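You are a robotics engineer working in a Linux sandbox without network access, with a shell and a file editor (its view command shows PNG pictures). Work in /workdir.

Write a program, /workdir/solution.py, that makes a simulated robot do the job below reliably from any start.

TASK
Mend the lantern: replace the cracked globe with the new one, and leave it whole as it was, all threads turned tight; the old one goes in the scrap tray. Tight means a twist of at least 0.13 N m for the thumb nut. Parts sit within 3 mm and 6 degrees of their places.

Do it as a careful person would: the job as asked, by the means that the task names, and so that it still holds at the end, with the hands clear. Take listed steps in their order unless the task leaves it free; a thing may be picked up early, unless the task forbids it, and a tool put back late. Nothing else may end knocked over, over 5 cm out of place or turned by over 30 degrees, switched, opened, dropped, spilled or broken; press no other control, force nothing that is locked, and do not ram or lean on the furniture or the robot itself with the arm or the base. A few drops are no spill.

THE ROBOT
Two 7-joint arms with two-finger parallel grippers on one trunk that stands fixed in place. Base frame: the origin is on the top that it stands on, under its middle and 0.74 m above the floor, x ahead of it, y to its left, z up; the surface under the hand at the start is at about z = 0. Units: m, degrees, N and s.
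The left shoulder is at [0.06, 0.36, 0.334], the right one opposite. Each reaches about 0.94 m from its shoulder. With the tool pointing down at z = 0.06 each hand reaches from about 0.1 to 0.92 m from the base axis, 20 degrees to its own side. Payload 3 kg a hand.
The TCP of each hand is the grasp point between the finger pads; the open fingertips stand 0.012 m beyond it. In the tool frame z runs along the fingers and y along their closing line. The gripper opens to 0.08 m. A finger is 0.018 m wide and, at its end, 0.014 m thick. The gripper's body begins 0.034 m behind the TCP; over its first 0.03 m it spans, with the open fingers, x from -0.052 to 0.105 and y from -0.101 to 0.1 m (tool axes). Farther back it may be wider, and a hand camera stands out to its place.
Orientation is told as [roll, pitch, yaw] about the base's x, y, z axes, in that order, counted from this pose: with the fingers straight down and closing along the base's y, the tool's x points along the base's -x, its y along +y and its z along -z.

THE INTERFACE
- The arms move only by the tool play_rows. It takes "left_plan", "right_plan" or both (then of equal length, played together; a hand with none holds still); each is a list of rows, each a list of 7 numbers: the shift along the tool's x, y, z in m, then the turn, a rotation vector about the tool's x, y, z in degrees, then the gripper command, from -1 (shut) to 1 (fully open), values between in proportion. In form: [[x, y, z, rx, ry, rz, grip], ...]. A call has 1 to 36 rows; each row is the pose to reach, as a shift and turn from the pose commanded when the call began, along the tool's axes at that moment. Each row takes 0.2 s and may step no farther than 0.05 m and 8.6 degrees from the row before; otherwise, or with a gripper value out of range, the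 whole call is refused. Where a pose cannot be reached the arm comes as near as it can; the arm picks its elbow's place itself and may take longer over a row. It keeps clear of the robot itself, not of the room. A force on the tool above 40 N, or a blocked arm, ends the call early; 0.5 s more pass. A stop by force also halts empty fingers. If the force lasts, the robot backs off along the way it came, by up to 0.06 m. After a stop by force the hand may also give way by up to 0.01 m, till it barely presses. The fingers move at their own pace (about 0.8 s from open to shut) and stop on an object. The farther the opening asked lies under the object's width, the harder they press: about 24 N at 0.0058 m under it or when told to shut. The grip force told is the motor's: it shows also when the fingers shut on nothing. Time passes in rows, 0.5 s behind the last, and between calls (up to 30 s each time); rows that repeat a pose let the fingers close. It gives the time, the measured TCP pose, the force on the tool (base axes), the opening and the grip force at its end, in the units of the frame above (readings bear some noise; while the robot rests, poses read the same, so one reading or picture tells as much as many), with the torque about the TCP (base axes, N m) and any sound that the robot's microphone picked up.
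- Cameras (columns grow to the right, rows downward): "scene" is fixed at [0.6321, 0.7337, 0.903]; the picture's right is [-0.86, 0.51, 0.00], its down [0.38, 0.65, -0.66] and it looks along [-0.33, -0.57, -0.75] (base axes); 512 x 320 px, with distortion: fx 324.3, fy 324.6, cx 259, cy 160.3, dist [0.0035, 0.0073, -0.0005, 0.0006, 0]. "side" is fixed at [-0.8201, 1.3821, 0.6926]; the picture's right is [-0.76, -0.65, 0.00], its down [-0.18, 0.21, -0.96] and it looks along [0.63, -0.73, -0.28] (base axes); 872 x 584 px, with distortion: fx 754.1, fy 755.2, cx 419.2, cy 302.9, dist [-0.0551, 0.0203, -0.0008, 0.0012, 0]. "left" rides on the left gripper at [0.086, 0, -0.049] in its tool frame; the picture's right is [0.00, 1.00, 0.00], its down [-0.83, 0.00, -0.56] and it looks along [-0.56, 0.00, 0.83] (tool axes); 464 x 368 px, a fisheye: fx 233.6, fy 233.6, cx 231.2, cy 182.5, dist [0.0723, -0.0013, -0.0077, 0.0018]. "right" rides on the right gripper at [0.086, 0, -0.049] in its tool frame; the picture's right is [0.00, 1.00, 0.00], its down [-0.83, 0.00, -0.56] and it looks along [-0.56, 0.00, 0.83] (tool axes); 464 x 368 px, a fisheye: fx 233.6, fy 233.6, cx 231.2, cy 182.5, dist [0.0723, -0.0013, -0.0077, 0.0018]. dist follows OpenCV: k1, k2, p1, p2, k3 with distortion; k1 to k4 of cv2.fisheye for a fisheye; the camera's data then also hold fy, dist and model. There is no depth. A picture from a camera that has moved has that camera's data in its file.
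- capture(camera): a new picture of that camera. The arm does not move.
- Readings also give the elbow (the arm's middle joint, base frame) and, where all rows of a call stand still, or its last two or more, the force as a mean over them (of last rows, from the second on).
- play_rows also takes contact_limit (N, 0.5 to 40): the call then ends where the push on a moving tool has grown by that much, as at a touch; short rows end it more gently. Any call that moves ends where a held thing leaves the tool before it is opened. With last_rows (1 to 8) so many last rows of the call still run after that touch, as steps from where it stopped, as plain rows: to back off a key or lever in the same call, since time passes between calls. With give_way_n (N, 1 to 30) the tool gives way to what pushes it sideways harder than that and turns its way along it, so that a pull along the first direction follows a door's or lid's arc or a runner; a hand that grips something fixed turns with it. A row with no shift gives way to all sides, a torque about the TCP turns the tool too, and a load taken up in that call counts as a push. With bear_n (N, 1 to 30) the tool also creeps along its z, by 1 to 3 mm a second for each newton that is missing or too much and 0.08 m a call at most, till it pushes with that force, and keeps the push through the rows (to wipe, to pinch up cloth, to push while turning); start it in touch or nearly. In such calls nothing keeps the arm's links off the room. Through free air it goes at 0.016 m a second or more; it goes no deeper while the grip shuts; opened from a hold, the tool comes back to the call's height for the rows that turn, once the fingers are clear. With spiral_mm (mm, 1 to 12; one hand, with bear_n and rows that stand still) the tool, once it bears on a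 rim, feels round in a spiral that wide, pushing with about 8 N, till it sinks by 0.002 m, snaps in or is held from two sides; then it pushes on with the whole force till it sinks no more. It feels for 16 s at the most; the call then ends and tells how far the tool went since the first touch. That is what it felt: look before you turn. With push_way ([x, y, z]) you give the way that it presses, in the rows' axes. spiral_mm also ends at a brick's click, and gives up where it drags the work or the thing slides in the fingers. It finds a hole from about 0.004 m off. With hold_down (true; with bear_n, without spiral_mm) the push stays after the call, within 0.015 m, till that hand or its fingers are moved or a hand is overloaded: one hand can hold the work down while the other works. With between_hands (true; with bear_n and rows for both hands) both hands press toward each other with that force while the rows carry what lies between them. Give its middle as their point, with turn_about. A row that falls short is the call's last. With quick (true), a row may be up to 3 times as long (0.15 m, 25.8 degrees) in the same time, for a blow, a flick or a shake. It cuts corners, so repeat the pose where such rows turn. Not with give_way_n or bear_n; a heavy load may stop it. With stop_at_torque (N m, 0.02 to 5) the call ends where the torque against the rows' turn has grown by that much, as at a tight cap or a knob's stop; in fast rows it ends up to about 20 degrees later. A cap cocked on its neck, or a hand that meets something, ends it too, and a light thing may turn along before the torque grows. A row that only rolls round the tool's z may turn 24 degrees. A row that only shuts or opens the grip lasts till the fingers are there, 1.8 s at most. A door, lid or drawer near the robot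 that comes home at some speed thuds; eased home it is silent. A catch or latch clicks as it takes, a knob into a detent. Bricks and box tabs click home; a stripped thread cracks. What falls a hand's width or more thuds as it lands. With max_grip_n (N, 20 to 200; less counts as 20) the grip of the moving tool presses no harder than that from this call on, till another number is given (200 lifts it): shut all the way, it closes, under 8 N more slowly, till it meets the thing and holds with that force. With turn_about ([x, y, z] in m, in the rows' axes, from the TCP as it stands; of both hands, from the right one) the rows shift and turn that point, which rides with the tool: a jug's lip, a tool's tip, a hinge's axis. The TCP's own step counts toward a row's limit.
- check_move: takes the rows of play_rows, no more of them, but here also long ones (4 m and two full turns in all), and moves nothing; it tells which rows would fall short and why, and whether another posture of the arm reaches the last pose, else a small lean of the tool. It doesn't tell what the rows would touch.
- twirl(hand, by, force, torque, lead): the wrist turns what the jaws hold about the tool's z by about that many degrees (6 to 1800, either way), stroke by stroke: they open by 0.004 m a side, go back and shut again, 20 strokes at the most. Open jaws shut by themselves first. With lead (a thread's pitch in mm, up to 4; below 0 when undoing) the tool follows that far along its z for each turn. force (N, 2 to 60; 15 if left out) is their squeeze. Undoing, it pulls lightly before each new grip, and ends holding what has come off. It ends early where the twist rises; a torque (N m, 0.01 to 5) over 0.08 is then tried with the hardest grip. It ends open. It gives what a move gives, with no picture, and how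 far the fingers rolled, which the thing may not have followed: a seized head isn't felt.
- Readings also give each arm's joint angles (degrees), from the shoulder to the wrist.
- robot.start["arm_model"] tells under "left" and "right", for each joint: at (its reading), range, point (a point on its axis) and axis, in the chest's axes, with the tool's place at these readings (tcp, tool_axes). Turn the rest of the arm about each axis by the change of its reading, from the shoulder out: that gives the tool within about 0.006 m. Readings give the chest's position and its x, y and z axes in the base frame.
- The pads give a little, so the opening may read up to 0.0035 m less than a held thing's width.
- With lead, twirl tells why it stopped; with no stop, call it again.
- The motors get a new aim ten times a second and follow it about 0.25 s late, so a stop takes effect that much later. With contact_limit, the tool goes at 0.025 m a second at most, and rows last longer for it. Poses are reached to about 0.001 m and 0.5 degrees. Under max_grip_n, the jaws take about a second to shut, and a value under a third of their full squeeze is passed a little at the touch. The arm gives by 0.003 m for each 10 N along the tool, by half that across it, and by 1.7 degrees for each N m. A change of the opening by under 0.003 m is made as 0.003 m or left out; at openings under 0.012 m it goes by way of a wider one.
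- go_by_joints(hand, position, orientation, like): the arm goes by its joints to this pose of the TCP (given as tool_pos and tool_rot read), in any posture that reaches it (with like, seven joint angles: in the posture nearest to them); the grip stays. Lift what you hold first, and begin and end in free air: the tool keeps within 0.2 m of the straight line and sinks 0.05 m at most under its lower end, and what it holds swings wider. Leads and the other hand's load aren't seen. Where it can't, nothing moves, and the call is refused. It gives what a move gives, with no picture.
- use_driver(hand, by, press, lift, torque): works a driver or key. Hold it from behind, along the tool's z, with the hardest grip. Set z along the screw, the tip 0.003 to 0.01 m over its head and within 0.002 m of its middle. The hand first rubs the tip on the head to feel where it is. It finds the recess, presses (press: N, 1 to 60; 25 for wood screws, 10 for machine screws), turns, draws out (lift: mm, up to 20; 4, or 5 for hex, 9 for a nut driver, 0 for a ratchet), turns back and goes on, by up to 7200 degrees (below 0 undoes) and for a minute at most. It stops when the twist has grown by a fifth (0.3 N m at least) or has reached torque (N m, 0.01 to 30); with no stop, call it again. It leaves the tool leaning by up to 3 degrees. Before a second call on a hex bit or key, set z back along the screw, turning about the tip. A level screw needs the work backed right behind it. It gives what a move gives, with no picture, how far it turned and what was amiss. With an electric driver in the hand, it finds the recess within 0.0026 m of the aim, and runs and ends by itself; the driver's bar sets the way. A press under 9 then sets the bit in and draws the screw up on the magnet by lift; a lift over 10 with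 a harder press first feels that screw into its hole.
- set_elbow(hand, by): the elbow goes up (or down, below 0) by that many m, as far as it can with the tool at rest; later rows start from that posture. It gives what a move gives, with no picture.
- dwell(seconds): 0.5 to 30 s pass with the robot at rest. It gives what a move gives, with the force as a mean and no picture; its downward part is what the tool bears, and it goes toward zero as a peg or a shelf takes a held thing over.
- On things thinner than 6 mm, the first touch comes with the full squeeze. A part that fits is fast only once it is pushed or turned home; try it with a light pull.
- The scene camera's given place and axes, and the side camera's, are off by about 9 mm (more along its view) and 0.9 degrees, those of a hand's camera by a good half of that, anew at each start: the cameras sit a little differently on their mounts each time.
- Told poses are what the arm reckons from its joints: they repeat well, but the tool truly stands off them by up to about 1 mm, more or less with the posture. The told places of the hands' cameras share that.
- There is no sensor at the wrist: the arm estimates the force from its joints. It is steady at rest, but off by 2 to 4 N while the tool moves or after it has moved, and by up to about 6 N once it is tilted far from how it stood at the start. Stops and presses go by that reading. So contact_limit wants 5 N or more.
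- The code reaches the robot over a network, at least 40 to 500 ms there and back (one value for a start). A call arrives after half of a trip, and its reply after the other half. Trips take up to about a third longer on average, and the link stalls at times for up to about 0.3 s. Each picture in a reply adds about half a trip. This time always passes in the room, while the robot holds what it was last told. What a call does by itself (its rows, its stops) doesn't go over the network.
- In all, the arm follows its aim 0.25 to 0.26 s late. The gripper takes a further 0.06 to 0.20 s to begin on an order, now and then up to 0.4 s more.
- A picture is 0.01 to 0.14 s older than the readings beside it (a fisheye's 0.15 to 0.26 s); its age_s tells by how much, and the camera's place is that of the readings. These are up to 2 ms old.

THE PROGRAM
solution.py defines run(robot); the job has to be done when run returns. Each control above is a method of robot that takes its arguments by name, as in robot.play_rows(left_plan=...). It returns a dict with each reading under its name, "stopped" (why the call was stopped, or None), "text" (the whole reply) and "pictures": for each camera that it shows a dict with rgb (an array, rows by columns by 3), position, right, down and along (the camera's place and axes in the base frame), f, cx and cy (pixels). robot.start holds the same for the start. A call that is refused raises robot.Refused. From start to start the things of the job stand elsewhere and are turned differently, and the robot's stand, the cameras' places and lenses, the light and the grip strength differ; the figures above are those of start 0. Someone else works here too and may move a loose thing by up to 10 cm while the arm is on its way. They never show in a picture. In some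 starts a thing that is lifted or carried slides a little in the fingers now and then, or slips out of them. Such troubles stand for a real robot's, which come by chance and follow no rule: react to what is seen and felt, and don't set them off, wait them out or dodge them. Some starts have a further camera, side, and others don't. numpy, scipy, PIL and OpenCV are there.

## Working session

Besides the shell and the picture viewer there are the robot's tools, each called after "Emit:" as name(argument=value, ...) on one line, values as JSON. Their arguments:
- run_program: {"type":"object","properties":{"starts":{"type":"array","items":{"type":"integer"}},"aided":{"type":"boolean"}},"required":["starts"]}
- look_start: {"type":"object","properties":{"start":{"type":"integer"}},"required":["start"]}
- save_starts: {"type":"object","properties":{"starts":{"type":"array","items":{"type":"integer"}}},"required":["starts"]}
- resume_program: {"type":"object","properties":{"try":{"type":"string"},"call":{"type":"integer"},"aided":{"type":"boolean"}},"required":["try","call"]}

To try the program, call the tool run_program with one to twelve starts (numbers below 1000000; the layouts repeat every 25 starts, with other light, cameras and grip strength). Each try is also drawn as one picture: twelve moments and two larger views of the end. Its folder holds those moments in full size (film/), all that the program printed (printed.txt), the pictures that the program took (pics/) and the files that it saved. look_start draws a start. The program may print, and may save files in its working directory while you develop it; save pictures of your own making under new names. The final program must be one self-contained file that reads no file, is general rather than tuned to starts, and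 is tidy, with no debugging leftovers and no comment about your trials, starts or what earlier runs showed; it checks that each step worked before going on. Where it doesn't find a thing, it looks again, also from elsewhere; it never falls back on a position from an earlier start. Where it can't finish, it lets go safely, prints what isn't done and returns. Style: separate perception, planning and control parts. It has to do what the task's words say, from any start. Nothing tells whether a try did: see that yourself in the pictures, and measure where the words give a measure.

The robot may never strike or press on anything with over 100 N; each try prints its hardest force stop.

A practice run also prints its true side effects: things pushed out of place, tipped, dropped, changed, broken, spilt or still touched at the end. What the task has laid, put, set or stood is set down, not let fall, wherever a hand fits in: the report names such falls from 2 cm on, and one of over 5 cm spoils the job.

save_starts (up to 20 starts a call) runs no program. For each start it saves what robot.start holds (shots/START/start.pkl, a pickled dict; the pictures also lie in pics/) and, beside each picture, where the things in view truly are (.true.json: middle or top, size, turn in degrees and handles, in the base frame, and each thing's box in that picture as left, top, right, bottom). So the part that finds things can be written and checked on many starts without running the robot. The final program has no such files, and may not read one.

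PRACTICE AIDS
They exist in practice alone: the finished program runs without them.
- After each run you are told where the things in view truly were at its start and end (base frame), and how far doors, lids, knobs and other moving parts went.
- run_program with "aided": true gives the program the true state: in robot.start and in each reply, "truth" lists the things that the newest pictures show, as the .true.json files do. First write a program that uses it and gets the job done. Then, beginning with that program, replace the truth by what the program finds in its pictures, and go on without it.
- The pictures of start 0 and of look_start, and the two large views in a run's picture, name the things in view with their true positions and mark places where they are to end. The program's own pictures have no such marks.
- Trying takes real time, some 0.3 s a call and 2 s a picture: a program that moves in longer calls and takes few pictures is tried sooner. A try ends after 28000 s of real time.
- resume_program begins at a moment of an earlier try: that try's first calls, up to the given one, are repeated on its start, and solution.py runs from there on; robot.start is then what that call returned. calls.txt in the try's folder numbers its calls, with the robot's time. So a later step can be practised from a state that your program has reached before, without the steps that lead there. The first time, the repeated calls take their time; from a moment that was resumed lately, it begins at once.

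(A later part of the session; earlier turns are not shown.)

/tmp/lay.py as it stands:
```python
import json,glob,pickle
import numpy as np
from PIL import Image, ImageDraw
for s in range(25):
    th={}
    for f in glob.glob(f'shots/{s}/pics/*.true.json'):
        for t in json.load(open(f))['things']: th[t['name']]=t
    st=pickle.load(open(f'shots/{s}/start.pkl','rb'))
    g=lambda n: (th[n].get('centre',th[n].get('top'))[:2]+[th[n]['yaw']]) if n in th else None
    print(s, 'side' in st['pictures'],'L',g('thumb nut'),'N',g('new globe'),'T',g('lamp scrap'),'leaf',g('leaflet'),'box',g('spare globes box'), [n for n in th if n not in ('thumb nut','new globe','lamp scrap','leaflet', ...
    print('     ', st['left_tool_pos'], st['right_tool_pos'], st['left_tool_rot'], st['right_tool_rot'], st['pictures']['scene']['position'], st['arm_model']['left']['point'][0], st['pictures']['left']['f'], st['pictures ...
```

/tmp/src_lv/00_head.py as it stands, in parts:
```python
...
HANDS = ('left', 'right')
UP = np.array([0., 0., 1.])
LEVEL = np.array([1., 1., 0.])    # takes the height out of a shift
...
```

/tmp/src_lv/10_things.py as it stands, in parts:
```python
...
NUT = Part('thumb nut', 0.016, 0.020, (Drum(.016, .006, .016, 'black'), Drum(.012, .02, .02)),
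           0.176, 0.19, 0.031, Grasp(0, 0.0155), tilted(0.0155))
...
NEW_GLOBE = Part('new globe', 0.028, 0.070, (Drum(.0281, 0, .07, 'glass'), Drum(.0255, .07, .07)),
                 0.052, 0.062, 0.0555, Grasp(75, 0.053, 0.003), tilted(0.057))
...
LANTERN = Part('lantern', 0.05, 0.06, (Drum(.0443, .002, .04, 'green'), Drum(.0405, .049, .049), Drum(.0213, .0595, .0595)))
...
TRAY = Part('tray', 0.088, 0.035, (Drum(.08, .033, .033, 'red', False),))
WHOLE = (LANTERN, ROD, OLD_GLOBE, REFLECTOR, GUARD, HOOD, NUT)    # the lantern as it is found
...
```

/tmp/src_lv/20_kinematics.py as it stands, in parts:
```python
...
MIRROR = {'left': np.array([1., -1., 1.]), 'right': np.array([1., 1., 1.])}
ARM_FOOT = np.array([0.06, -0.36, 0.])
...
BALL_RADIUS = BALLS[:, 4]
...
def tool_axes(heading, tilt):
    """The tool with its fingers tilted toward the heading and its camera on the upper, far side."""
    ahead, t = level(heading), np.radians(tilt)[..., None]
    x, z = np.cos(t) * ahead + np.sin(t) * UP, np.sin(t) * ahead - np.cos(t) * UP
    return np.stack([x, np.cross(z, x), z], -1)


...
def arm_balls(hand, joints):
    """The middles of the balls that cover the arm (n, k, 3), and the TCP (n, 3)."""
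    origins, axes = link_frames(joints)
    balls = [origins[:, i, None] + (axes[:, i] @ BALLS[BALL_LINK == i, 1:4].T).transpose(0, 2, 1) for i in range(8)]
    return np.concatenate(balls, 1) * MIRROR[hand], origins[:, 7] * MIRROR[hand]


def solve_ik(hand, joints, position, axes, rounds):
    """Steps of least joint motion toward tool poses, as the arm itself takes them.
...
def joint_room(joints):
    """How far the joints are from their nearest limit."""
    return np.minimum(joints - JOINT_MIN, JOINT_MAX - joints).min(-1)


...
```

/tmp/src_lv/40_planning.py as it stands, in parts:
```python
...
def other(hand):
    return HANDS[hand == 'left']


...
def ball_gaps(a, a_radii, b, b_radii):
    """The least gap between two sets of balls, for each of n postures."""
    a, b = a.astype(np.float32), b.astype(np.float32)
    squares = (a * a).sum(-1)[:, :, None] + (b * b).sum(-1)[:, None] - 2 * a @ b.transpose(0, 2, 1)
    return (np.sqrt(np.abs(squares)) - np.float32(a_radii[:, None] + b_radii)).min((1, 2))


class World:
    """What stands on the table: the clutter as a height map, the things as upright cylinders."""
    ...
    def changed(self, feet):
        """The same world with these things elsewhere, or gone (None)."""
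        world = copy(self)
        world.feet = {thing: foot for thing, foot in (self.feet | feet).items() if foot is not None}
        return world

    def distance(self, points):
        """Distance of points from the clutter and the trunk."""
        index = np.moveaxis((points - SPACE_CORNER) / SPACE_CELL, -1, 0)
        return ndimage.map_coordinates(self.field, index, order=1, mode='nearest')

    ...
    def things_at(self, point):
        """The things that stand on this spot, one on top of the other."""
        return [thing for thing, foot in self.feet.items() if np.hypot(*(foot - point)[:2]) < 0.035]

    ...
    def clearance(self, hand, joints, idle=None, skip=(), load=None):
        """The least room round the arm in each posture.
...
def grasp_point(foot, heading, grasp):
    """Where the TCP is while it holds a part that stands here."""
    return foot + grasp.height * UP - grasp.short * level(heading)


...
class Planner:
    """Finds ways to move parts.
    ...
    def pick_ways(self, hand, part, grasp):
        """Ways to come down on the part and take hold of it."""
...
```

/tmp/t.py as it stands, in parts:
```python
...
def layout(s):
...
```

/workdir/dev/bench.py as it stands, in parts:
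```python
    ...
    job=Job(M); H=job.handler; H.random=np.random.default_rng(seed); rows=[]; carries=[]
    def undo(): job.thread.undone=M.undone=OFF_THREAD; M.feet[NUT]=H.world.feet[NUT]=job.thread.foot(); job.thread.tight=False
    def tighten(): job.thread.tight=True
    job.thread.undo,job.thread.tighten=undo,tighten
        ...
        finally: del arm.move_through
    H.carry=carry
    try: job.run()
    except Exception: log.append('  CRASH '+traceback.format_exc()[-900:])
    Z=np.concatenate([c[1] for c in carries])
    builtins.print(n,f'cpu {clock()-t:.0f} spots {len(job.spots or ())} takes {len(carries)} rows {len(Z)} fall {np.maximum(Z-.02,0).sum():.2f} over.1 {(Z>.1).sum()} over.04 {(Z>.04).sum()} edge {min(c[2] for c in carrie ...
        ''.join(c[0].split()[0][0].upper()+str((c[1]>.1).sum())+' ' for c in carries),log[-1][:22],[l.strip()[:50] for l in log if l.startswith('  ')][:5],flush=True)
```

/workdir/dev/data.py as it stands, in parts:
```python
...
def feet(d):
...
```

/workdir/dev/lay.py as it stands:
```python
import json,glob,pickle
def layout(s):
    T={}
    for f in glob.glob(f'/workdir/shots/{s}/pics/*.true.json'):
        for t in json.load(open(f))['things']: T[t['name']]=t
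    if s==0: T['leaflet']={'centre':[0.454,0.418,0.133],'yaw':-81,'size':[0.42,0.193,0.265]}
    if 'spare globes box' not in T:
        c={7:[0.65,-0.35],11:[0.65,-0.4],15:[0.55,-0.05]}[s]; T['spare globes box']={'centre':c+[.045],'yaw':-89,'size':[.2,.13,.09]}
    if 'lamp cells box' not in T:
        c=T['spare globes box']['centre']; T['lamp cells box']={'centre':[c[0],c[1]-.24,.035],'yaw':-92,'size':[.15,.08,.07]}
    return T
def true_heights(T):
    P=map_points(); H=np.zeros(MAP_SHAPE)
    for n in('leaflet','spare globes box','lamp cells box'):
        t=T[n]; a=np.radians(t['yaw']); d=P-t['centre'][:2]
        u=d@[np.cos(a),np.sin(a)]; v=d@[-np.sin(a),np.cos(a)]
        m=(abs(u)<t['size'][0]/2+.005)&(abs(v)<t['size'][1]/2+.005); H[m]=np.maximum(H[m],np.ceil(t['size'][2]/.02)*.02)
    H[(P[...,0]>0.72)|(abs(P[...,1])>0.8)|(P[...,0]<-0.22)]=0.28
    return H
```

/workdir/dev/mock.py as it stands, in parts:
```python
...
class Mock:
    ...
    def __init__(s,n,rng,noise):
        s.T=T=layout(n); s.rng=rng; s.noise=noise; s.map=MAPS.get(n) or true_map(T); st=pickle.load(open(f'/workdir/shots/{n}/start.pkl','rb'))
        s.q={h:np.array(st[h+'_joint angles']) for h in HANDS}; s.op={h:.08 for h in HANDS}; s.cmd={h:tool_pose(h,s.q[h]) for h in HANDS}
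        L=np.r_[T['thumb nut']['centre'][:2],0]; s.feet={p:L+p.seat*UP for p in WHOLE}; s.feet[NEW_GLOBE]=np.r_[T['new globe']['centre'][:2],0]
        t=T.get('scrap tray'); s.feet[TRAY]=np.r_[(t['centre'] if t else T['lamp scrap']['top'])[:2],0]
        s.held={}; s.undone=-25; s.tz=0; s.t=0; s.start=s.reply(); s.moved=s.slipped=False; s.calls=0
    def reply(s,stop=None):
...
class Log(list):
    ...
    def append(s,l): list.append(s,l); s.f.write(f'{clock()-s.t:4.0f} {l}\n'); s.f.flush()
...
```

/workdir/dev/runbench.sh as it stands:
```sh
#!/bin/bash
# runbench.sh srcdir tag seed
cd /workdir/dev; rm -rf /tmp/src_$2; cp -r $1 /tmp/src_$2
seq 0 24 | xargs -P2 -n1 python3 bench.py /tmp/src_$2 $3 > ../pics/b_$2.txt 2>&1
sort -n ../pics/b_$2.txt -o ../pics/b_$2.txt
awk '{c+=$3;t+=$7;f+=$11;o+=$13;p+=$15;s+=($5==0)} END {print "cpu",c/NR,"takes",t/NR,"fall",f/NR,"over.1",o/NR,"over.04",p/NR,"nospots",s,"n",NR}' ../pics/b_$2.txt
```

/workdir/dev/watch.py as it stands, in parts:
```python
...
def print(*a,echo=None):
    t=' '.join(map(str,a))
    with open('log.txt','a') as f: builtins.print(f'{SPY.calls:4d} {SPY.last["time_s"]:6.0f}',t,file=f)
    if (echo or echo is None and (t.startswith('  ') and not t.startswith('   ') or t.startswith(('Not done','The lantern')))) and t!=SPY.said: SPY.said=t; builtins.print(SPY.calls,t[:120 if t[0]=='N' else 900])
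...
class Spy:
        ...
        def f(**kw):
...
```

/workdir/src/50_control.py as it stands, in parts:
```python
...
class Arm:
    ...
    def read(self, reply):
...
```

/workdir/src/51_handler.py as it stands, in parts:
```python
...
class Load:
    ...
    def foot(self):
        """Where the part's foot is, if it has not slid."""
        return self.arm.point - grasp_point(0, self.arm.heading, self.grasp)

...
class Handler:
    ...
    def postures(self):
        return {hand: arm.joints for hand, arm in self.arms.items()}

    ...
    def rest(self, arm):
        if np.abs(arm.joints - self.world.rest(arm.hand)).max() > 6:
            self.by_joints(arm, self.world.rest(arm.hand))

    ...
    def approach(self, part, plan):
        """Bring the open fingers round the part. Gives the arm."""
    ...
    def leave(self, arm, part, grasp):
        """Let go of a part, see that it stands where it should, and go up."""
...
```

Emit:
run_program(starts=[412,413,414,415,416,417,418,419,420,421,422,423], aided=true)

```text
start 412: the program ran to its end; ended at 965 s after 594 calls; force stops 0; side effects: none; picture: runs/061_start412/film.png
truly, at the start (base frame, m): lantern base middle [0.106, 0.137, 0.095], turned -134.0 degrees; new globe middle [0.173, -0.004, 0.035], turned 137.0 degrees; wire guard middle [0.108, 0.139, 0.101], turned -134.0 degrees; lantern hood middle [0.108, 0.139, 0.158], turned -134.0 degrees; thumb nut middle [0.108, 0.139, 0.186], turned -134.0 degrees; cracked globe middle [0.108, 0.139, 0.087], turned -134.0 degrees; lamp scrap top [0.16, -0.164, 0.004], turned -113.0 degrees; leaflet middle [0.511, 0.472, 0.133], turned -95.0 degrees; spare globes box middle [0.6, -0.05, 0.045], turned -89.0 degrees
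truly, at the end (base frame, m): lantern base middle [0.094, 0.13, 0.095], turned -128.0 degrees; new globe middle [0.095, 0.132, 0.087], turned 113.0 degrees; lantern reflector middle [0.095, 0.132, 0.125], turned -159.0 degrees; wire guard middle [0.095, 0.132, 0.1], turned -130.0 degrees; lantern hood middle [0.095, 0.132, 0.158], turned 20.0 degrees; thumb nut middle [0.095, 0.132, 0.186], turned 68.0 degrees; cracked globe middle [0.156, -0.168, 0.039], turned -149.0 degrees; lamp scrap top [0.16, -0.164, 0.004], turned -113.0 degrees
585   the thumb nut took a twist of 0.19 N m
590     tight -54 from base -120.0 nut 122.0 rel 242.0 z 0.193 to base -128.0 nut 68.0 rel 196.0 z 0.186
594 The lantern is mended.

start 413: the program ran to its end; ended at 1383 s after 769 calls; force stops 0; side effects: none; picture: runs/061_start413/film.png
truly, at the start (base frame, m): lantern base middle [0.124, 0.085, 0.095], turned -126.0 degrees; new globe middle [0.211, 0.202, 0.035], turned -70.0 degrees; lantern reflector middle [0.126, 0.087, 0.126], turned -126.0 degrees; wire guard middle [0.126, 0.087, 0.101], turned -126.0 degrees; lantern hood middle [0.126, 0.087, 0.158], turned -126.0 degrees; thumb nut middle [0.126, 0.087, 0.186], turned -126.0 degrees; cracked globe middle [0.126, 0.087, 0.087], turned -126.0 degrees; lamp scrap top [0.17, -0.106, 0.004], turned -65.0 degrees; leaflet middle [0.409, 0.421, 0.133], turned -83.0 degrees; spare globes box middle [0.55, 0.0, 0.045], turned -89.0 degrees; lamp cells box middle [0.55, -0.24, 0.035], turned -92.0 degrees
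truly, at the end (base frame, m): lantern base middle [0.123, 0.094, 0.095], turned -125.0 degrees; new globe middle [0.125, 0.097, 0.087], turned -140.0 degrees; lantern reflector middle [0.124, 0.096, 0.125], turned -124.0 degrees; wire guard middle [0.124, 0.096, 0.1], turned 178.0 degrees; lantern hood middle [0.124, 0.097, 0.158], turned -127.0 degrees; thumb nut middle [0.125, 0.097, 0.186], turned 79.0 degrees; cracked globe middle [0.167, -0.107, 0.039], turned -100.0 degrees; lamp scrap top [0.17, -0.106, 0.004], turned -65.0 degrees
376   the left hand did not get there: stopped in row 9 (left hand): the held thing left the tool; the commanded pose is now the measured one
422   there is no way to move the guard
527   the thumb nut has been moved
760   the thumb nut took a twist of 0.17 N m
765     tight -72 from base -115.0 nut 132.0 rel 247.0 z 0.193 to base -125.0 nut 79.0 rel 204.0 z 0.186
769 The lantern is mended.

start 414: the program ran to its end; ended at 961 s after 620 calls; force stops 0; side effects: none; picture: runs/061_start414/film.png
truly, at the start (base frame, m): lantern base middle [0.125, 0.143, 0.095], turned -97.0 degrees; new globe middle [0.141, -0.032, 0.035], turned -145.0 degrees; lantern reflector middle [0.125, 0.146, 0.126], turned -97.0 degrees; wire guard middle [0.125, 0.146, 0.101], turned -97.0 degrees; lantern hood middle [0.125, 0.146, 0.158], turned -97.0 degrees; thumb nut middle [0.125, 0.146, 0.186], turned -97.0 degrees; cracked globe middle [0.125, 0.146, 0.087], turned -97.0 degrees; lamp scrap top [0.255, -0.236, 0.004], turned -101.0 degrees; leaflet middle [0.444, 0.378, 0.133], turned -94.0 degrees; spare globes box middle [0.6, -0.15, 0.045], turned -89.0 degrees
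truly, at the end (base frame, m): lantern base middle [0.117, 0.151, 0.095], turned -95.0 degrees; new globe middle [0.117, 0.154, 0.087], turned 177.0 degrees; lantern reflector middle [0.117, 0.154, 0.125], turned -155.0 degrees; wire guard middle [0.117, 0.154, 0.1], turned -99.0 degrees; lantern hood middle [0.117, 0.154, 0.158], turned -99.0 degrees; thumb nut middle [0.117, 0.154, 0.186], turned 93.0 degrees; cracked globe middle [0.252, -0.234, 0.039], turned 108.0 degrees; lamp scrap top [0.255, -0.236, 0.004], turned -101.0 degrees
398   the thumb nut has been moved
612   the thumb nut took a twist of 0.25 N m
617     tight -72 from base -84.0 nut 152.0 rel 236.0 z 0.193 to base -95.0 nut 93.0 rel 188.0 z 0.186
620 The lantern is mended.

start 415: the program ran to its end; ended at 1223 s after 914 calls; force stops 0; side effects: none; picture: runs/061_start415/film.png
truly, at the start (base frame, m): lantern base middle [0.047, 0.186, 0.095], turned -103.0 degrees; new globe middle [0.225, 0.073, 0.035], turned 104.0 degrees; wire guard middle [0.048, 0.188, 0.101], turned -103.0 degrees; lantern hood middle [0.048, 0.188, 0.158], turned -103.0 degrees; thumb nut middle [0.048, 0.188, 0.186], turned -103.0 degrees; cracked globe middle [0.048, 0.188, 0.087], turned -103.0 degrees; lamp scrap top [0.13, -0.183, 0.004], turned -71.0 degrees; leaflet middle [0.467, 0.325, 0.133], turned -74.0 degrees; lamp cells box middle [0.55, -0.29, 0.035], turned -92.0 degrees
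truly, at the end (base frame, m): lantern base middle [0.039, 0.195, 0.095], turned -91.0 degrees; new globe middle [0.038, 0.197, 0.087], turned 103.0 degrees; wire guard middle [0.038, 0.198, 0.1], turned -77.0 degrees; lantern hood middle [0.039, 0.197, 0.158], turned -92.0 degrees; thumb nut middle [0.039, 0.198, 0.186], turned 122.0 degrees; cracked globe middle [0.126, -0.185, 0.039], turned -59.0 degrees; lamp scrap top [0.13, -0.183, 0.004], turned -71.0 degrees
905   the thumb nut took a twist of 0.19 N m
910     tight -45 from base -82.0 nut 168.0 rel 250.0 z 0.193 to base -91.0 nut 122.0 rel 213.0 z 0.186
914 The lantern is mended.

start 416: the program ran to its end; ended at 964 s after 626 calls; force stops 0; side effects: none; picture: runs/061_start416/film.png
truly, at the start (base frame, m): lantern base middle [0.131, -0.125, 0.095], turned -84.0 degrees; new globe middle [0.358, -0.354, 0.035], turned 97.0 degrees; wire guard middle [0.131, -0.122, 0.101], turned -84.0 degrees; lantern hood middle [0.131, -0.122, 0.158], turned -84.0 degrees; thumb nut middle [0.131, -0.122, 0.186], turned -84.0 degrees; cracked globe middle [0.131, -0.122, 0.087], turned -84.0 degrees; lamp scrap top [0.143, -0.551, 0.004], turned -125.0 degrees; leaflet middle [0.504, 0.167, 0.133], turned -71.0 degrees; spare globes box middle [0.65, -0.4, 0.045], turned -89.0 degrees; scrap tray middle [0.143, -0.551, 0.018], turned -125.0 degrees; lamp cells box middle [0.65, -0.64, 0.035], turned -92.0 degrees
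truly, at the end (base frame, m): lantern base middle [0.134, -0.138, 0.095], turned -89.0 degrees; new globe middle [0.134, -0.135, 0.087], turned 67.0 degrees; lantern reflector middle [0.133, -0.135, 0.125], turned 177.0 degrees; wire guard middle [0.134, -0.135, 0.1], turned -91.0 degrees; lantern hood middle [0.133, -0.135, 0.158], turned -91.0 degrees; thumb nut middle [0.134, -0.135, 0.186], turned 105.0 degrees; cracked globe middle [0.143, -0.558, 0.039], turned -132.0 degrees; lamp scrap top [0.143, -0.551, 0.004], turned -125.0 degrees; line spool middle [0.26, 0.92, 0.029], turned -90.0 degrees; scrap tray middle [0.143, -0.551, 0.018], turned -125.0 degrees
618   the thumb nut took a twist of 0.20 N m
623     tight -63 from base -74.0 nut 171.0 rel 245.0 z 0.193 to base -89.0 nut 105.0 rel 194.0 z 0.186
626 The lantern is mended.

start 417: the program ran to its end; ended at 1096 s after 656 calls; force stops 0; side effects: none; picture: runs/061_start417/film.png
truly, at the start (base frame, m): lantern base middle [0.191, 0.092, 0.095], turned -56.0 degrees; new globe middle [0.217, 0.228, 0.035], turned -72.0 degrees; lantern reflector middle [0.189, 0.094, 0.126], turned -56.0 degrees; wire guard middle [0.189, 0.094, 0.101], turned -56.0 degrees; lantern hood middle [0.189, 0.094, 0.158], turned -56.0 degrees; thumb nut middle [0.189, 0.094, 0.186], turned -56.0 degrees; cracked globe middle [0.189, 0.094, 0.087], turned -56.0 degrees; lamp scrap top [0.16, -0.065, 0.004], turned -173.0 degrees; leaflet middle [0.437, 0.522, 0.133], turned -70.0 degrees; spare globes box middle [0.6, -0.05, 0.045], turned -89.0 degrees; lamp cells box middle [0.6, -0.29, 0.035], turned -92.0 degrees
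truly, at the end (base frame, m): lantern base middle [0.176, 0.1, 0.095], turned -66.0 degrees; new globe middle [0.175, 0.102, 0.087], turned -93.0 degrees; lantern reflector middle [0.175, 0.102, 0.125], turned -51.0 degrees; wire guard middle [0.175, 0.103, 0.1], turned -67.0 degrees; lantern hood middle [0.176, 0.103, 0.158], turned -70.0 degrees; thumb nut middle [0.175, 0.103, 0.186], turned 153.0 degrees; cracked globe middle [0.159, -0.063, 0.039], turned -121.0 degrees; lamp scrap top [0.16, -0.065, 0.004], turned -173.0 degrees
648   the thumb nut took a twist of 0.19 N m
653     tight -126 from base -42.0 nut -130.0 rel 272.0 z 0.193 to base -66.0 nut 153.0 rel 219.0 z 0.186
656 The lantern is mended.

start 418: the program ran to its end; ended at 1218 s after 870 calls; force stops 0; side effects: none; picture: runs/061_start418/film.png
truly, at the start (base frame, m): lantern base middle [0.17, 0.196, 0.095], turned -94.0 degrees; new globe middle [0.029, 0.105, 0.035], turned -114.0 degrees; wire guard middle [0.17, 0.199, 0.101], turned -94.0 degrees; lantern hood middle [0.17, 0.199, 0.158], turned -94.0 degrees; thumb nut middle [0.17, 0.199, 0.186], turned -94.0 degrees; cracked globe middle [0.17, 0.199, 0.087], turned -94.0 degrees; lamp scrap top [0.142, -0.061, 0.004], turned -105.0 degrees; leaflet middle [0.432, 0.428, 0.133], turned -109.0 degrees; spare globes box middle [0.55, -0.1, 0.045], turned -89.0 degrees
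truly, at the end (base frame, m): lantern base middle [0.16, 0.206, 0.095], turned -88.0 degrees; new globe middle [0.16, 0.208, 0.087], turned 134.0 degrees; lantern reflector middle [0.16, 0.208, 0.125], turned 148.0 degrees; wire guard middle [0.16, 0.208, 0.1], turned -86.0 degrees; lantern hood middle [0.16, 0.208, 0.158], turned -90.0 degrees; thumb nut middle [0.16, 0.209, 0.186], turned 112.0 degrees; cracked globe middle [0.143, -0.06, 0.039], turned -94.0 degrees; lamp scrap top [0.142, -0.061, 0.004], turned -105.0 degrees
50   the right hand did not get there: stopped in row 4 (right hand): the held thing left the tool; the commanded pose is now the measured one
861   the thumb nut took a twist of 0.20 N m
866     tight -45 from base -79.0 nut 158.0 rel 237.0 z 0.193 to base -88.0 nut 112.0 rel 200.0 z 0.186
870 The lantern is mended.

start 419: the program ran to its end; ended at 1514 s after 898 calls; force stops 0; side effects: none; picture: runs/061_start419/film.png
truly, at the start (base frame, m): lantern base middle [0.097, 0.191, 0.095], turned -74.0 degrees; new globe middle [0.201, 0.206, 0.035], turned -13.0 degrees; wire guard middle [0.096, 0.194, 0.101], turned -74.0 degrees; lantern hood middle [0.096, 0.194, 0.158], turned -74.0 degrees; thumb nut middle [0.096, 0.194, 0.186], turned -74.0 degrees; cracked globe middle [0.096, 0.194, 0.087], turned -74.0 degrees; lamp scrap top [0.108, -0.139, 0.004], turned -116.0 degrees; spare globes box middle [0.55, -0.05, 0.045], turned -89.0 degrees; leaflet middle [0.421, 0.51, 0.133], turned -90.0 degrees
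truly, at the end (base frame, m): lantern base middle [0.082, 0.188, 0.095], turned -80.0 degrees; new globe middle [0.081, 0.191, 0.087], turned -33.0 degrees; wire guard middle [0.081, 0.191, 0.1], turned -169.0 degrees; lantern hood middle [0.081, 0.191, 0.158], turned -52.0 degrees; thumb nut middle [0.082, 0.191, 0.186], turned 122.0 degrees; cracked globe middle [0.108, -0.141, 0.039], turned -91.0 degrees; lamp scrap top [0.108, -0.139, 0.004], turned -116.0 degrees
889   the thumb nut took a twist of 0.18 N m
894     tight -54 from base -61.0 nut -180.0 rel 241.0 z 0.193 to base -80.0 nut 122.0 rel 202.0 z 0.186
898 The lantern is mended.

start 420: the program ran to its end; ended at 1056 s after 701 calls; force stops 0; side effects: none; picture: runs/061_start420/film.png
truly, at the start (base frame, m): lantern base middle [0.303, -0.281, 0.095], turned -64.0 degrees; new globe middle [0.118, -0.146, 0.035], turned -10.0 degrees; lantern reflector middle [0.302, -0.279, 0.126], turned -64.0 degrees; wire guard middle [0.302, -0.279, 0.101], turned -64.0 degrees; lantern hood middle [0.302, -0.279, 0.158], turned -64.0 degrees; thumb nut middle [0.302, -0.279, 0.186], turned -64.0 degrees; cracked globe middle [0.302, -0.279, 0.087], turned -64.0 degrees; lamp scrap top [0.142, -0.536, 0.004], turned -91.0 degrees; leaflet middle [0.594, 0.073, 0.133], turned -78.0 degrees; spare globes box middle [0.65, -0.4, 0.045], turned -89.0 degrees; lamp cells box middle [0.65, -0.64, 0.035], turned -92.0 degrees
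truly, at the end (base frame, m): lantern base middle [0.295, -0.288, 0.095], turned -79.0 degrees; new globe middle [0.294, -0.285, 0.087], turned 12.0 degrees; lantern reflector middle [0.294, -0.285, 0.125], turned -79.0 degrees; wire guard middle [0.294, -0.285, 0.1], turned -79.0 degrees; lantern hood middle [0.294, -0.285, 0.158], turned -122.0 degrees; thumb nut middle [0.294, -0.286, 0.186], turned 102.0 degrees; cracked globe middle [0.147, -0.536, 0.039], turned -71.0 degrees; lamp scrap top [0.142, -0.536, 0.004], turned -91.0 degrees; line spool middle [0.26, 0.92, 0.029], turned -90.0 degrees
692   the thumb nut took a twist of 0.21 N m
697     tight -81 from base -57.0 nut 178.0 rel 235.0 z 0.193 to base -79.0 nut 102.0 rel 181.0 z 0.186
701 The lantern is mended.

start 421: the program ran to its end; ended at 1202 s after 766 calls; force stops 0; side effects: none; picture: runs/061_start421/film.png
truly, at the start (base frame, m): lantern base middle [0.108, -0.189, 0.095], turned -111.0 degrees; new globe middle [0.242, -0.384, 0.035], turned -29.0 degrees; lantern reflector middle [0.109, -0.186, 0.126], turned -111.0 degrees; wire guard middle [0.109, -0.186, 0.101], turned -111.0 degrees; lantern hood middle [0.109, -0.186, 0.158], turned -111.0 degrees; thumb nut middle [0.109, -0.186, 0.186], turned -111.0 degrees; cracked globe middle [0.109, -0.186, 0.087], turned -111.0 degrees; lamp scrap top [0.26, -0.557, 0.004], turned -110.0 degrees; leaflet middle [0.558, 0.109, 0.133], turned -83.0 degrees; spare globes box middle [0.65, -0.4, 0.045], turned -89.0 degrees; scrap tray middle [0.26, -0.557, 0.018], turned -110.0 degrees; lamp cells box middle [0.65, -0.64, 0.035], turned -92.0 degrees
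truly, at the end (base frame, m): lantern base middle [0.097, -0.205, 0.095], turned -116.0 degrees; new globe middle [0.098, -0.203, 0.087], turned -54.0 degrees; lantern reflector middle [0.098, -0.203, 0.125], turned -119.0 degrees; wire guard middle [0.098, -0.202, 0.1], turned -119.0 degrees; lantern hood middle [0.098, -0.202, 0.158], turned -119.0 degrees; thumb nut middle [0.098, -0.203, 0.186], turned 82.0 degrees; cracked globe middle [0.257, -0.555, 0.039], turned -94.0 degrees; lamp scrap top [0.26, -0.557, 0.004], turned -110.0 degrees
758   the thumb nut took a twist of 0.16 N m
763     tight -54 from base -89.0 nut 135.0 rel 224.0 z 0.193 to base -116.0 nut 82.0 rel 198.0 z 0.186
766 The lantern is mended.

start 422: the program ran to its end; ended at 1099 s after 745 calls; force stops 0; side effects: none; picture: runs/061_start422/film.png
truly, at the start (base frame, m): lantern base middle [0.237, 0.213, 0.095], turned -145.0 degrees; new globe middle [0.077, 0.229, 0.035], turned -170.0 degrees; lantern reflector middle [0.239, 0.215, 0.126], turned -145.0 degrees; wire guard middle [0.239, 0.215, 0.101], turned -145.0 degrees; lantern hood middle [0.239, 0.215, 0.158], turned -145.0 degrees; thumb nut middle [0.239, 0.215, 0.186], turned -145.0 degrees; cracked globe middle [0.239, 0.215, 0.087], turned -145.0 degrees; lamp scrap top [0.168, -0.078, 0.004], turned -66.0 degrees; lamp cells box middle [0.6, -0.29, 0.035], turned -92.0 degrees; leaflet middle [0.587, 0.295, 0.133], turned -90.0 degrees; spare globes box middle [0.6, -0.05, 0.045], turned -89.0 degrees
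truly, at the end (base frame, m): lantern base middle [0.233, 0.212, 0.095], turned -154.0 degrees; new globe middle [0.235, 0.213, 0.087], turned 174.0 degrees; lantern reflector middle [0.235, 0.213, 0.125], turned -153.0 degrees; wire guard middle [0.235, 0.213, 0.101], turned -156.0 degrees; lantern hood middle [0.235, 0.213, 0.158], turned -155.0 degrees; thumb nut middle [0.236, 0.214, 0.186], turned 78.0 degrees; cracked globe middle [0.166, -0.082, 0.039], turned -123.0 degrees; lamp scrap top [0.168, -0.078, 0.004], turned -66.0 degrees
47   the fingers met something on their way to the new globe
737   the thumb nut took a twist of 0.20 N m
742     tight -45 from base -138.0 nut 119.0 rel 257.0 z 0.193 to base -154.0 nut 78.0 rel 232.0 z 0.186
745 The lantern is mended.

start 423: the program ran to its end; ended at 941 s after 608 calls; force stops 0; side effects: none; picture: runs/061_start423/film.png
truly, at the start (base frame, m): lantern base middle [0.153, -0.111, 0.095], turned -27.0 degrees; new globe middle [0.292, 0.059, 0.035], turned -11.0 degrees; wire guard middle [0.15, -0.11, 0.101], turned -27.0 degrees; lantern hood middle [0.15, -0.11, 0.158], turned -27.0 degrees; thumb nut middle [0.15, -0.11, 0.186], turned -27.0 degrees; cracked globe middle [0.15, -0.11, 0.087], turned -27.0 degrees; lamp scrap top [0.304, -0.312, 0.004], turned -126.0 degrees; spare globes box middle [0.65, -0.2, 0.045], turned -89.0 degrees; scrap tray middle [0.304, -0.312, 0.018], turned -126.0 degrees; leaflet middle [0.619, 0.228, 0.133], turned -88.0 degrees
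truly, at the end (base frame, m): lantern base middle [0.145, -0.118, 0.095], turned -21.0 degrees; new globe middle [0.142, -0.118, 0.087], turned -40.0 degrees; lantern reflector middle [0.143, -0.118, 0.125], turned -67.0 degrees; wire guard middle [0.143, -0.118, 0.101], turned -21.0 degrees; lantern hood middle [0.143, -0.118, 0.158], turned 8.0 degrees; thumb nut middle [0.143, -0.117, 0.186], turned -176.0 degrees; cracked globe middle [0.307, -0.315, 0.039], turned -38.0 degrees; lamp scrap top [0.304, -0.312, 0.004], turned -126.0 degrees
599   the thumb nut took a twist of 0.24 N m
604     tight -36 from base -8.0 nut -138.0 rel 230.0 z 0.193 to base -21.0 nut -176.0 rel 205.0 z 0.186
608 The lantern is mended.
```

```bash
cd /workdir; for s in 421 422 423 415; do echo $s; grep -E "stroke|tight " runs/061_start$s/log.txt | tail -14 | awk '/stroke/{printf "%s:%s(b%s r%s) ", $6,$8,$11,$15} END{print ""}'; grep -E "  tight " runs/061_start$s/log.txt | sed 's/.* to //'; done; grep -E "stroke" runs/061_start421/log.txt | head -8 | awk '{printf "%s:%s(b%s r%s) ", $6,$8,$11,$15} END{print ""}'
```

```text
421
18:-0.0(b-102.0 r253.0) 7:[-0.3,(bq rerr) 0:0.01(b-102.0 r235.0) 7:[-0.4,(bq rerr) -18:0.11(b-103.0 r218.0) 7:[-0.1,(bq rerr) -27:0.08(b-110.0 r216.0) 7:[-3.5,(bq rerr) -36:0.15(b-112.0 r210.0) 7:[-0.8,(bq rerr) -45:0.16(b-116.0 r205.0) 7:[-0.5,(bq rerr) -54:0.11(b-116.0 r198.0) 
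base -116.0 nut 82.0 rel 198.0 z 0.186
422
18:-0.0(b-145.0 r285.0) 7:[-0.6,(bq rerr) 0:0.07(b-145.0 r267.0) 7:[-0.3,(bq rerr) -9:0.02(b-145.0 r257.0) 7:[-0.3,(bq rerr) -18:0.11(b-146.0 r249.0) 7:[0.1,(bq rerr) -27:0.13(b-148.0 r243.0) 7:[-1.8,(bq rerr) -36:0.2(b-150.0 r237.0) 7:[-0.9,(bq rerr) -45:0.18(b-154.0 r232.0) 
base -154.0 nut 78.0 rel 232.0 z 0.186
423
36:0.02(b-18.0 r270.0) 7:[-0.2,(bq rerr) 18:0.02(b-18.0 r252.0) 7:[0.4,(bq rerr) 0:0.07(b-18.0 r234.0) 7:[-0.6,(bq rerr) -9:0.11(b-18.0 r225.0) 7:[0.2,(bq rerr) -18:0.07(b-18.0 r219.0) 7:[-0.0,(bq rerr) -27:0.21(b-20.0 r212.0) 7:[0.6,(bq rerr) -36:0.24(b-21.0 r205.0) 
base -21.0 nut -176.0 rel 205.0 z 0.186
415
18:0.09(b-85.0 r264.0) 7:[-0.4,(bq rerr) 0:0.08(b-85.0 r250.0) 7:[0.3,(bq rerr) -9:0.09(b-86.0 r242.0) 7:[-1.1,(bq rerr) -18:0.06(b-87.0 r235.0) 7:[-0.6,(bq rerr) -27:0.09(b-87.0 r226.0) 7:[-0.2,(bq rerr) -36:0.18(b-88.0 r219.0) 7:[-0.5,(bq rerr) -45:0.19(b-91.0 r213.0) 
base -91.0 nut 122.0 rel 213.0 z 0.186
7:[0.2,(bq rerr) 20:0.21(b-107.0 r6.0) 7:[-1.2,(bq rerr) 40:0.15(b-94.0 r13.0) 7:[-2.4,(bq rerr) 60:0.03(b-94.0 r32.0) 7:[0.0,(bq rerr) 80:-0.02(b-94.0 r52.0) 
```

```bash
cd /workdir; sed -n '/put on the guard/,/put on the hood/p' runs/061_start413/log.txt | grep -v -E "find p|fallen" | cut -c1-150 | head -50; sed -n '1,/undo the thumb/p' runs/061_start422/log.txt | cut -c1-170 | tail -22
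```

```text
 360    693 put on the guard
 367    709      left tilt 75 hd 60.0 goal [0.13 0.09 0.05] merit -0.2
 375    721       shut guard 25.2
 375    721      carry height 0.053 turn 60.0 goal [0.129 0.093 0.052]
 376    721       [stop] play_rows stopped in row 9 (left hand): the held thing left the tool; the commanded pose is now the measured one
 376    724   the left hand did not get there: stopped in row 9 (left hand): the held thing left the tool; the commanded pose is now the measured one
 379    731      recovered; missing ['guard'] load None
 379    731 look for the guard
 382    735       [truth] p059_l_seek thumb nut off [-6.9, -23.6, 0.0] tilt 0
 382    735       [truth] p059_l_seek guard off [124.7, 85.4, -13.5] tilt 105
 385    740       [truth] p060_l_seek thumb nut off [-6.9, -23.6, 0.0] tilt 0
 385    740       [truth] p060_l_seek guard off [124.7, 85.4, -13.5] tilt 105
 392    756       [truth] p061_r_survey thumb nut off [-6.9, -23.6, 0.0] tilt 0
 392    756       [truth] p061_r_survey guard off [124.7, 85.4, -13.5] tilt 105
 395    762       [truth] p062_r_survey thumb nut off [-6.9, -23.6, 0.0] tilt 0
 395    762       [truth] p062_r_survey guard off [124.7, 85.4, -13.5] tilt 105
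 398    766       [truth] p063_r_survey thumb nut off [-6.9, -23.6, 0.0] tilt 0
 398    766       [truth] p063_r_survey guard off [124.7, 85.4, -13.5] tilt 105
 402    771       [truth] p064_r_survey thumb nut off [-6.9, -23.6, 0.0] tilt 0
 402    771       [truth] p064_r_survey guard off [124.7, 85.4, -13.5] tilt 105
 407    780       [truth] p065_l_survey thumb nut off [-6.9, -23.6, 0.0] tilt 0
 407    780       [truth] p065_l_survey guard off [124.7, 85.4, -13.5] tilt 105
 410    786       [truth] p066_l_survey thumb nut off [-6.9, -23.6, 0.0] tilt 0
 410    786       [truth] p066_l_survey guard off [124.7, 85.4, -13.5] tilt 105
 413    790       [truth] p067_l_survey thumb nut off [-6.9, -23.6, 0.0] tilt 0
 413    790       [truth] p067_l_survey guard off [124.7, 85.4, -13.5] tilt 105
 417    795       [truth] p068_l_survey thumb nut off [-6.9, -23.6, 0.0] tilt 0
 417    795       [truth] p068_l_survey guard off [124.7, 85.4, -13.5] tilt 105
 419    798       [truth] p069_l_seek thumb nut off [-6.9, -23.6, 0.0] tilt 0
 419    798       [truth] p069_l_seek guard off [124.7, 85.4, -13.5] tilt 105
 422    802       [truth] p070_l_seek thumb nut off [-6.9, -23.6, 0.0] tilt 0
 422    802       [truth] p070_l_seek guard off [124.7, 85.4, -13.5] tilt 105
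 422    802 stand the guard up
 422    802   there is no way to move the guard
 422    802      recovered; missing [] load None
 422    802 stand the guard up
 422    802   there is no way to move the guard
 422    802      recovered; missing [] load None
 422    802 stand the guard up
 422    802   there is no way to move the guard
 422    802      recovered; missing [] load None
 422    802 stand the guard up
 422    802      left tilt 35 hd 6.876054274018088 goal [ 0.33 -0.21  0.  ] merit -3.3
 426    820       [truth] p071_l_look thumb nut off [-6.9, -23.6, 0.0] tilt 0
 426    820       [truth] p071_l_look guard off [0.0, -0.5, -13.5] tilt 105
 429    827       [truth] p072_l_look thumb nut off [-6.9, -23.6, 0.0] tilt 0
 429    827       [truth] p072_l_look guard off [0.3, -0.4, -13.5] tilt 105
 433    836       shut guard 4.0
 433    836      carry height 0.03 turn 150.0 goal [ 0.33 -0.21  0.  ]
 436    845       [stop] play_rows stopped in row 13 (left hand): the force on the tool changed by as much as was asked; the commanded pose now l
  34     50 move the new globe aside
  34     50      right tilt -25 hd 255.0 goal [0.33 0.12 0.  ] merit -4.5
  43     97       find p009_r_look new globe 1 shift [-0.2, -1.5, -1.3] q 0.76 top 0.76 err [-0.7, -1.4]
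  45    100       find p010_r_look new globe 1 shift [0.3, 0.2, -0.3] q 0.71 top 0.71 err [-0.4, -1.2]
  47    103   the fingers met something on their way to the new globe
  48    111      recovered; missing [] load None
  48    111 move the new globe aside
  48    111      right tilt -25 hd 255.0 goal [0.33 0.12 0.  ] merit -5.5
  51    115       find p011_r_look new globe 1 shift [-0.6, -0.3, -1.4] q 0.76 top 0.76 err [-1.0, -1.5]
  53    118       find p012_r_look new globe 1 shift [0.3, 0.2, -0.3] q 0.72 top 0.72 err [-0.6, -1.3]
  55    122   the fingers met something on their way to the new globe
  56    129      recovered; missing [] load None
  56    129 move the new globe aside
  56    129      right tilt -25 hd 270.0 goal [0.33 0.12 0.  ] merit -5.1
  60    135       find p013_r_look new globe 1 shift [0.2, 0.2, -1.2] q 0.74 top 0.74 err [-0.4, -1.0]
  62    138       find p014_r_look new globe 1 shift [0.0, -0.1, -0.1] q 0.67 top 0.67 err [-0.4, -1.2]
  67    145       shut new globe 55.4
  67    145      carry height 0.212 turn 0.0 goal [0.33 0.12 0.  ]
  70    152       [stop] play_rows stopped in row 10 (right hand): the force on the tool changed by as much as was asked; the commanded pose now 
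  70    155       sink gap 0.4 off [0.5, 0.2, 0.4] force [-3.  -2.4  0.1]
  73    158       find p015_r_left new globe 1 shift [-0.8, 0.3, 0.1] q 0.8 top 0.8 err [-0.8, -1.7]
  74    160 undo the thumb nut
```

```bash
cd /workdir/dev; cat > rng.py <<'E'
import sys; sys.argv=['x']
exec(open('mock.py').read().split("if __name__")[0])
R=[]
for n in range(25):
    M=Mock(n,None,0); W=World(*M.map); f=M.feet; L,G,T=f[LANTERN],f[NEW_GLOBE],f[TRAY]
    d=lambda a,b:np.linalg.norm((a-b)[:2]); foot=lambda p:min(d(p,ARM_FOOT*m) for m in MIRROR.values()); cl=lambda p:W.distance(p[None]+.03*UP)[0]
    R.append([L[0],L[1],G[0],G[1],T[0],T[1],d(L,G),d(L,T),d(G,T),foot(L),foot(G),foot(T),cl(L),cl(G),cl(T),d(L,0*L),d(G,0*G)])
R=np.array(R)
for k,name in enumerate('Lx Ly Gx Gy Tx Ty LG LT GT fL fG fT cL cG cT rL rG'.split()): print(name,np.sort(R[:,k])[[0,1,2,12,-2,-1]].round(3))
E
python3 rng.py
```

```text
Lx [0.022 0.048 0.077 0.17  0.324 0.341]
Ly [-0.279 -0.244 -0.227  0.099  0.215  0.319]
Gx [0.029 0.077 0.084 0.184 0.292 0.358]
Gy [-0.384 -0.354 -0.263  0.059  0.229  0.235]
Tx [0.108 0.13  0.142 0.175 0.314 0.339]
Ty [-0.557 -0.551 -0.536 -0.189  0.008  0.032]
LG [0.106 0.126 0.129 0.169 0.239 0.325]
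LT [0.162 0.172 0.198 0.303 0.429 0.486]
GT [0.161 0.174 0.186 0.292 0.391 0.4  ]
fL [0.155 0.166 0.17  0.248 0.348 0.355]
fG [0.132 0.15  0.157 0.247 0.374 0.38 ]
fT [0.185 0.19  0.194 0.242 0.348 0.369]
cL [0.056 0.075 0.078 0.122 0.163 0.196]
cG [0.03  0.04  0.058 0.113 0.206 0.212]
cT [0.081 0.094 0.099 0.116 0.189 0.204]
rL [0.153 0.153 0.169 0.216 0.411 0.428]
rG [0.098 0.109 0.145 0.237 0.454 0.503]
```

```bash
cd /workdir/dev; python3 - <<'E'
s=open('mock.py').read()
s=s.replace("s.T=T=layout(n);","k,n=n,n%25; s.T=T=layout(n);")
s=s.replace("        s.held={}; s.undone=-25;","""        if k>=25:
            r=np.random.default_rng(k); W=World(*s.map); d=lambda a,b:np.linalg.norm((a-b)[:2]); foot=lambda p:min(d(p,ARM_FOOT*m) for m in MIRROR.values()); cl=lambda p:W.distance(p[None]+.03*UP)[0]
            for _ in range(100000):
                L,G,Y=(s.feet[p]+r.normal(0,.045,3)*LEVEL for p in (LANTERN,NEW_GLOBE,TRAY))
                if (d(L,G)>.105 and d(L,Y)>.16 and d(G,Y)>.16 and foot(L)>.155 and foot(G)>.13 and foot(Y)>.185 and cl(L)>.07 and cl(G)>.04 and cl(Y)>.085
                    and d(L,0*L)>.15 and d(G,0*G)>.1 and min(L[0],G[0])>.02 and Y[0]>.1): break
            s.feet={p:L+p.seat*UP for p in WHOLE}|{NEW_GLOBE:G,TRAY:Y}; s.where=[v[:2].round(2).tolist() for v in (L,G,Y)]
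        s.held={}; s.undone=-25;""")
open('mock.py','w').write(s)
s=open('bench.py').read()
s=s.replace("    def undo(): job","    def undo(): job.thread.approach(); job.thread.leave(); job").replace("def tighten(): job","def tighten(): job.thread.approach(); job.thread.leave(); job")
s=s.replace("    Z=np.concatenate([c[1] for c in carries])","    open(f'/workdir/pics/bl_{n}.txt','w').write('\\n'.join(log)); carries=carries or [('x',np.zeros(1),1,0)]; Z=np.concatenate([c[1] for c in carries])")
s=s.replace("log[-1][:22],","log[-1][:22],getattr(M,'where',''),")
open('bench.py','w').write(s)
s=open('runbench.sh').read().replace('seq 0 24','seq ${4:-0} ${5:-24}')
open('runbench.sh','w').write(s)
E
./runbench.sh /workdir/src syn 0 100 159
```

```text
Still running in the background as job /tmp/bash_jobs.1000/1850b2914d3d (pid 20135).
```

```bash
cd /workdir; cat /tmp/bash_jobs.1000/1850b2914d3d/stdout; wc -l pics/b_syn.txt; sed 's/The lantern is mended./OK/; s/rows.*far [0-9.]*//' pics/b_syn.txt | grep -v "takes 1[01] .*OK.*\[\]$" | cut -c1-330
```

```text
cpu 103.65 takes 10.1167 fall 14.739 over.1 72.7833 over.04 119.15 nospots 6 n 60
60 pics/b_syn.txt
105 cpu 216 spots 0 takes 1  X0  Not done: undo the thu [[0.28, 0.38], [0.22, 0.12], [0.2, -0.12]] ['there is no way to turn the thumb nut', 'there is no way to turn the thumb nut', 'there is no way to turn the thumb nut', 'there is no way to turn the thumb nut', 'there is no way to turn the thumb nut']
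134 cpu 339 spots 0 takes 13  T7 H7 G7 N0 N0 N0 C7 N8 R8 C13 G7 H8 T8  OK [[0.12, 0.15], [0.17, -0.01], [0.18, -0.21]] []
148 cpu 60 spots 5 takes 5  T7 H7 G6 C7 N8  Not done: look for the [[0.13, -0.16], [0.39, 0.03], [0.25, -0.39]] ['nothing bears the new globe', 'the new globe is nowhere to be seen', 'the new globe is nowhere to be seen', 'the new globe is nowhere to be seen', 'the new globe is nowhere to be seen']
```

```bash
cd /workdir/dev; cat ../pics/bl_148.txt | head -12; cat > dbg.py <<'E'
import sys; sys.argv=['x']
exec(open('mock.py').read().split("if __name__")[0])
M=Mock(105,None,0); W=World(*M.map).changed(M.feet); L=M.feet[LANTERN]
print(L,[round(W.distance(L[None]+z*UP)[0],3) for z in (.03,.1,.2,.25,.3)])
for h in HANDS:
    P=Planner(W,np.random.default_rng(0),.25); hd=np.arange(0,360,15.)
    w=P.postures(h,grasp_point(L+NUT.seat*UP,hd,NUT.fit),hd,0,40,skip=W.things_at(L)); print(h,len(w),len(w) and w['room'].max(),len(P.pick_ways(h,NUT,NUT.fit)))
    seeds=np.random.default_rng(0).uniform([-120, -60, -120, 60, -140, 20, -170], [120, 80, 120, 165, 140, 150, 80],(len(hd)*40,7)); H=np.repeat(hd,40)
    q,miss,fr=solve_ik(h,seeds,grasp_point(L+NUT.seat*UP,H,NUT.fit),tool_axes(H,0*H),25); ok=miss<.002
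    q=q[ok]; c=W.clearance(h,q,skip=W.things_at(L)); jr=joint_room(q); i=np.argsort(-np.minimum(c,jr/500))[:3]; print(ok.sum(),c[i].round(3),jr[i].round(),q[i].round())
    for k in i[:2]:
        b=arm_balls(h,q[k][None])[0][0]; d=(W.distance(b)-BALL_RADIUS)[4:]; print(' field',d.min().round(3),d.argmin()+4,'other',ball_gaps(b[None,4:],BALL_RADIUS[4:],arm_balls(other(h),W.rest(other(h)))[0],BALL_RADIUS))
import matplotlib; matplotlib.use('agg')
E
sed -i '$d' dbg.py; python3 dbg.py
```

```text
find the things and mend the lantern
undo the thumb nut
take off the thumb nut
take off the hood
take off the guard
take off the cracked globe
put on the new globe
  nothing bears the new globe
look for the new globe
  the new globe is nowhere to be seen
look for the new globe
  the new globe is nowhere to be seen
[0.28314456 0.37521459 0.        ] [np.float64(0.106), np.float64(0.119), np.float64(0.119), np.float64(0.119), np.float64(0.121)]
left 0 0 0
0 [] [] []
right 0 0 0
482 [-0.004 -0.004 -0.004] [13. 14.  9.] [[  38.   86.   94.   59.  -89.   95. -113.]
 [  38.   85.   91.   59.  -86.   94.  -38.]
 [  38.   90.   99.   59.  -95.   98.   82.]]
 field 0.01 43 other [0.01384312]
 field 0.023 33 other [0.0137561]
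```

```bash
cd /workdir/dev; sed "s/^    H.carry=carry/    H.carry=carry; sk=H.sink\n    def sink(goal,m): builtins.print(H.load.part.name,'goal',goal.round(4),'believed',H.load.foot().round(4),'true',M.feet[H.load.part].round(4),M.feet[LANTERN].round(4),H.load.arm.hand,H.load.arm.tilt,H.load.grasp.short); return sk(goal,m)\n    H.sink=sink/" bench.py > dbg.py; python3 dbg.py /workdir/src 0 148 | cut -c1-220 | tail -4
```

```text
guard goal [ 0.42 -0.42  0.  ] believed [ 0.42  -0.42   0.053] true [ 0.4188 -0.4191  0.053 ] [ 0.1348 -0.1561  0.    ] right 75.0 0.002
cracked globe goal [0.15 0.03 0.  ] believed [0.15 0.03 0.03] true [0.15 0.03 0.03] [ 0.1348 -0.1561  0.    ] right 75.0 0.003
new globe goal [ 0.1348 -0.1561  0.052 ] believed [ 0.1348 -0.1561  0.229 ] true [ 0.1387 -0.1578  0.229 ] [ 0.1348 -0.1561  0.    ] right 75.0 0.003
148 cpu 58 spots 5 takes 5 rows 69 fall 7.06 over.1 35 over.04 61 edge 0.25 far 0.39 T7 H7 G6 C7 N8  Not done: look for the [[0.13, -0.16], [0.39, 0.03], [0.25, -0.39]] ['nothing bears the new globe', 'the new globe is n
```

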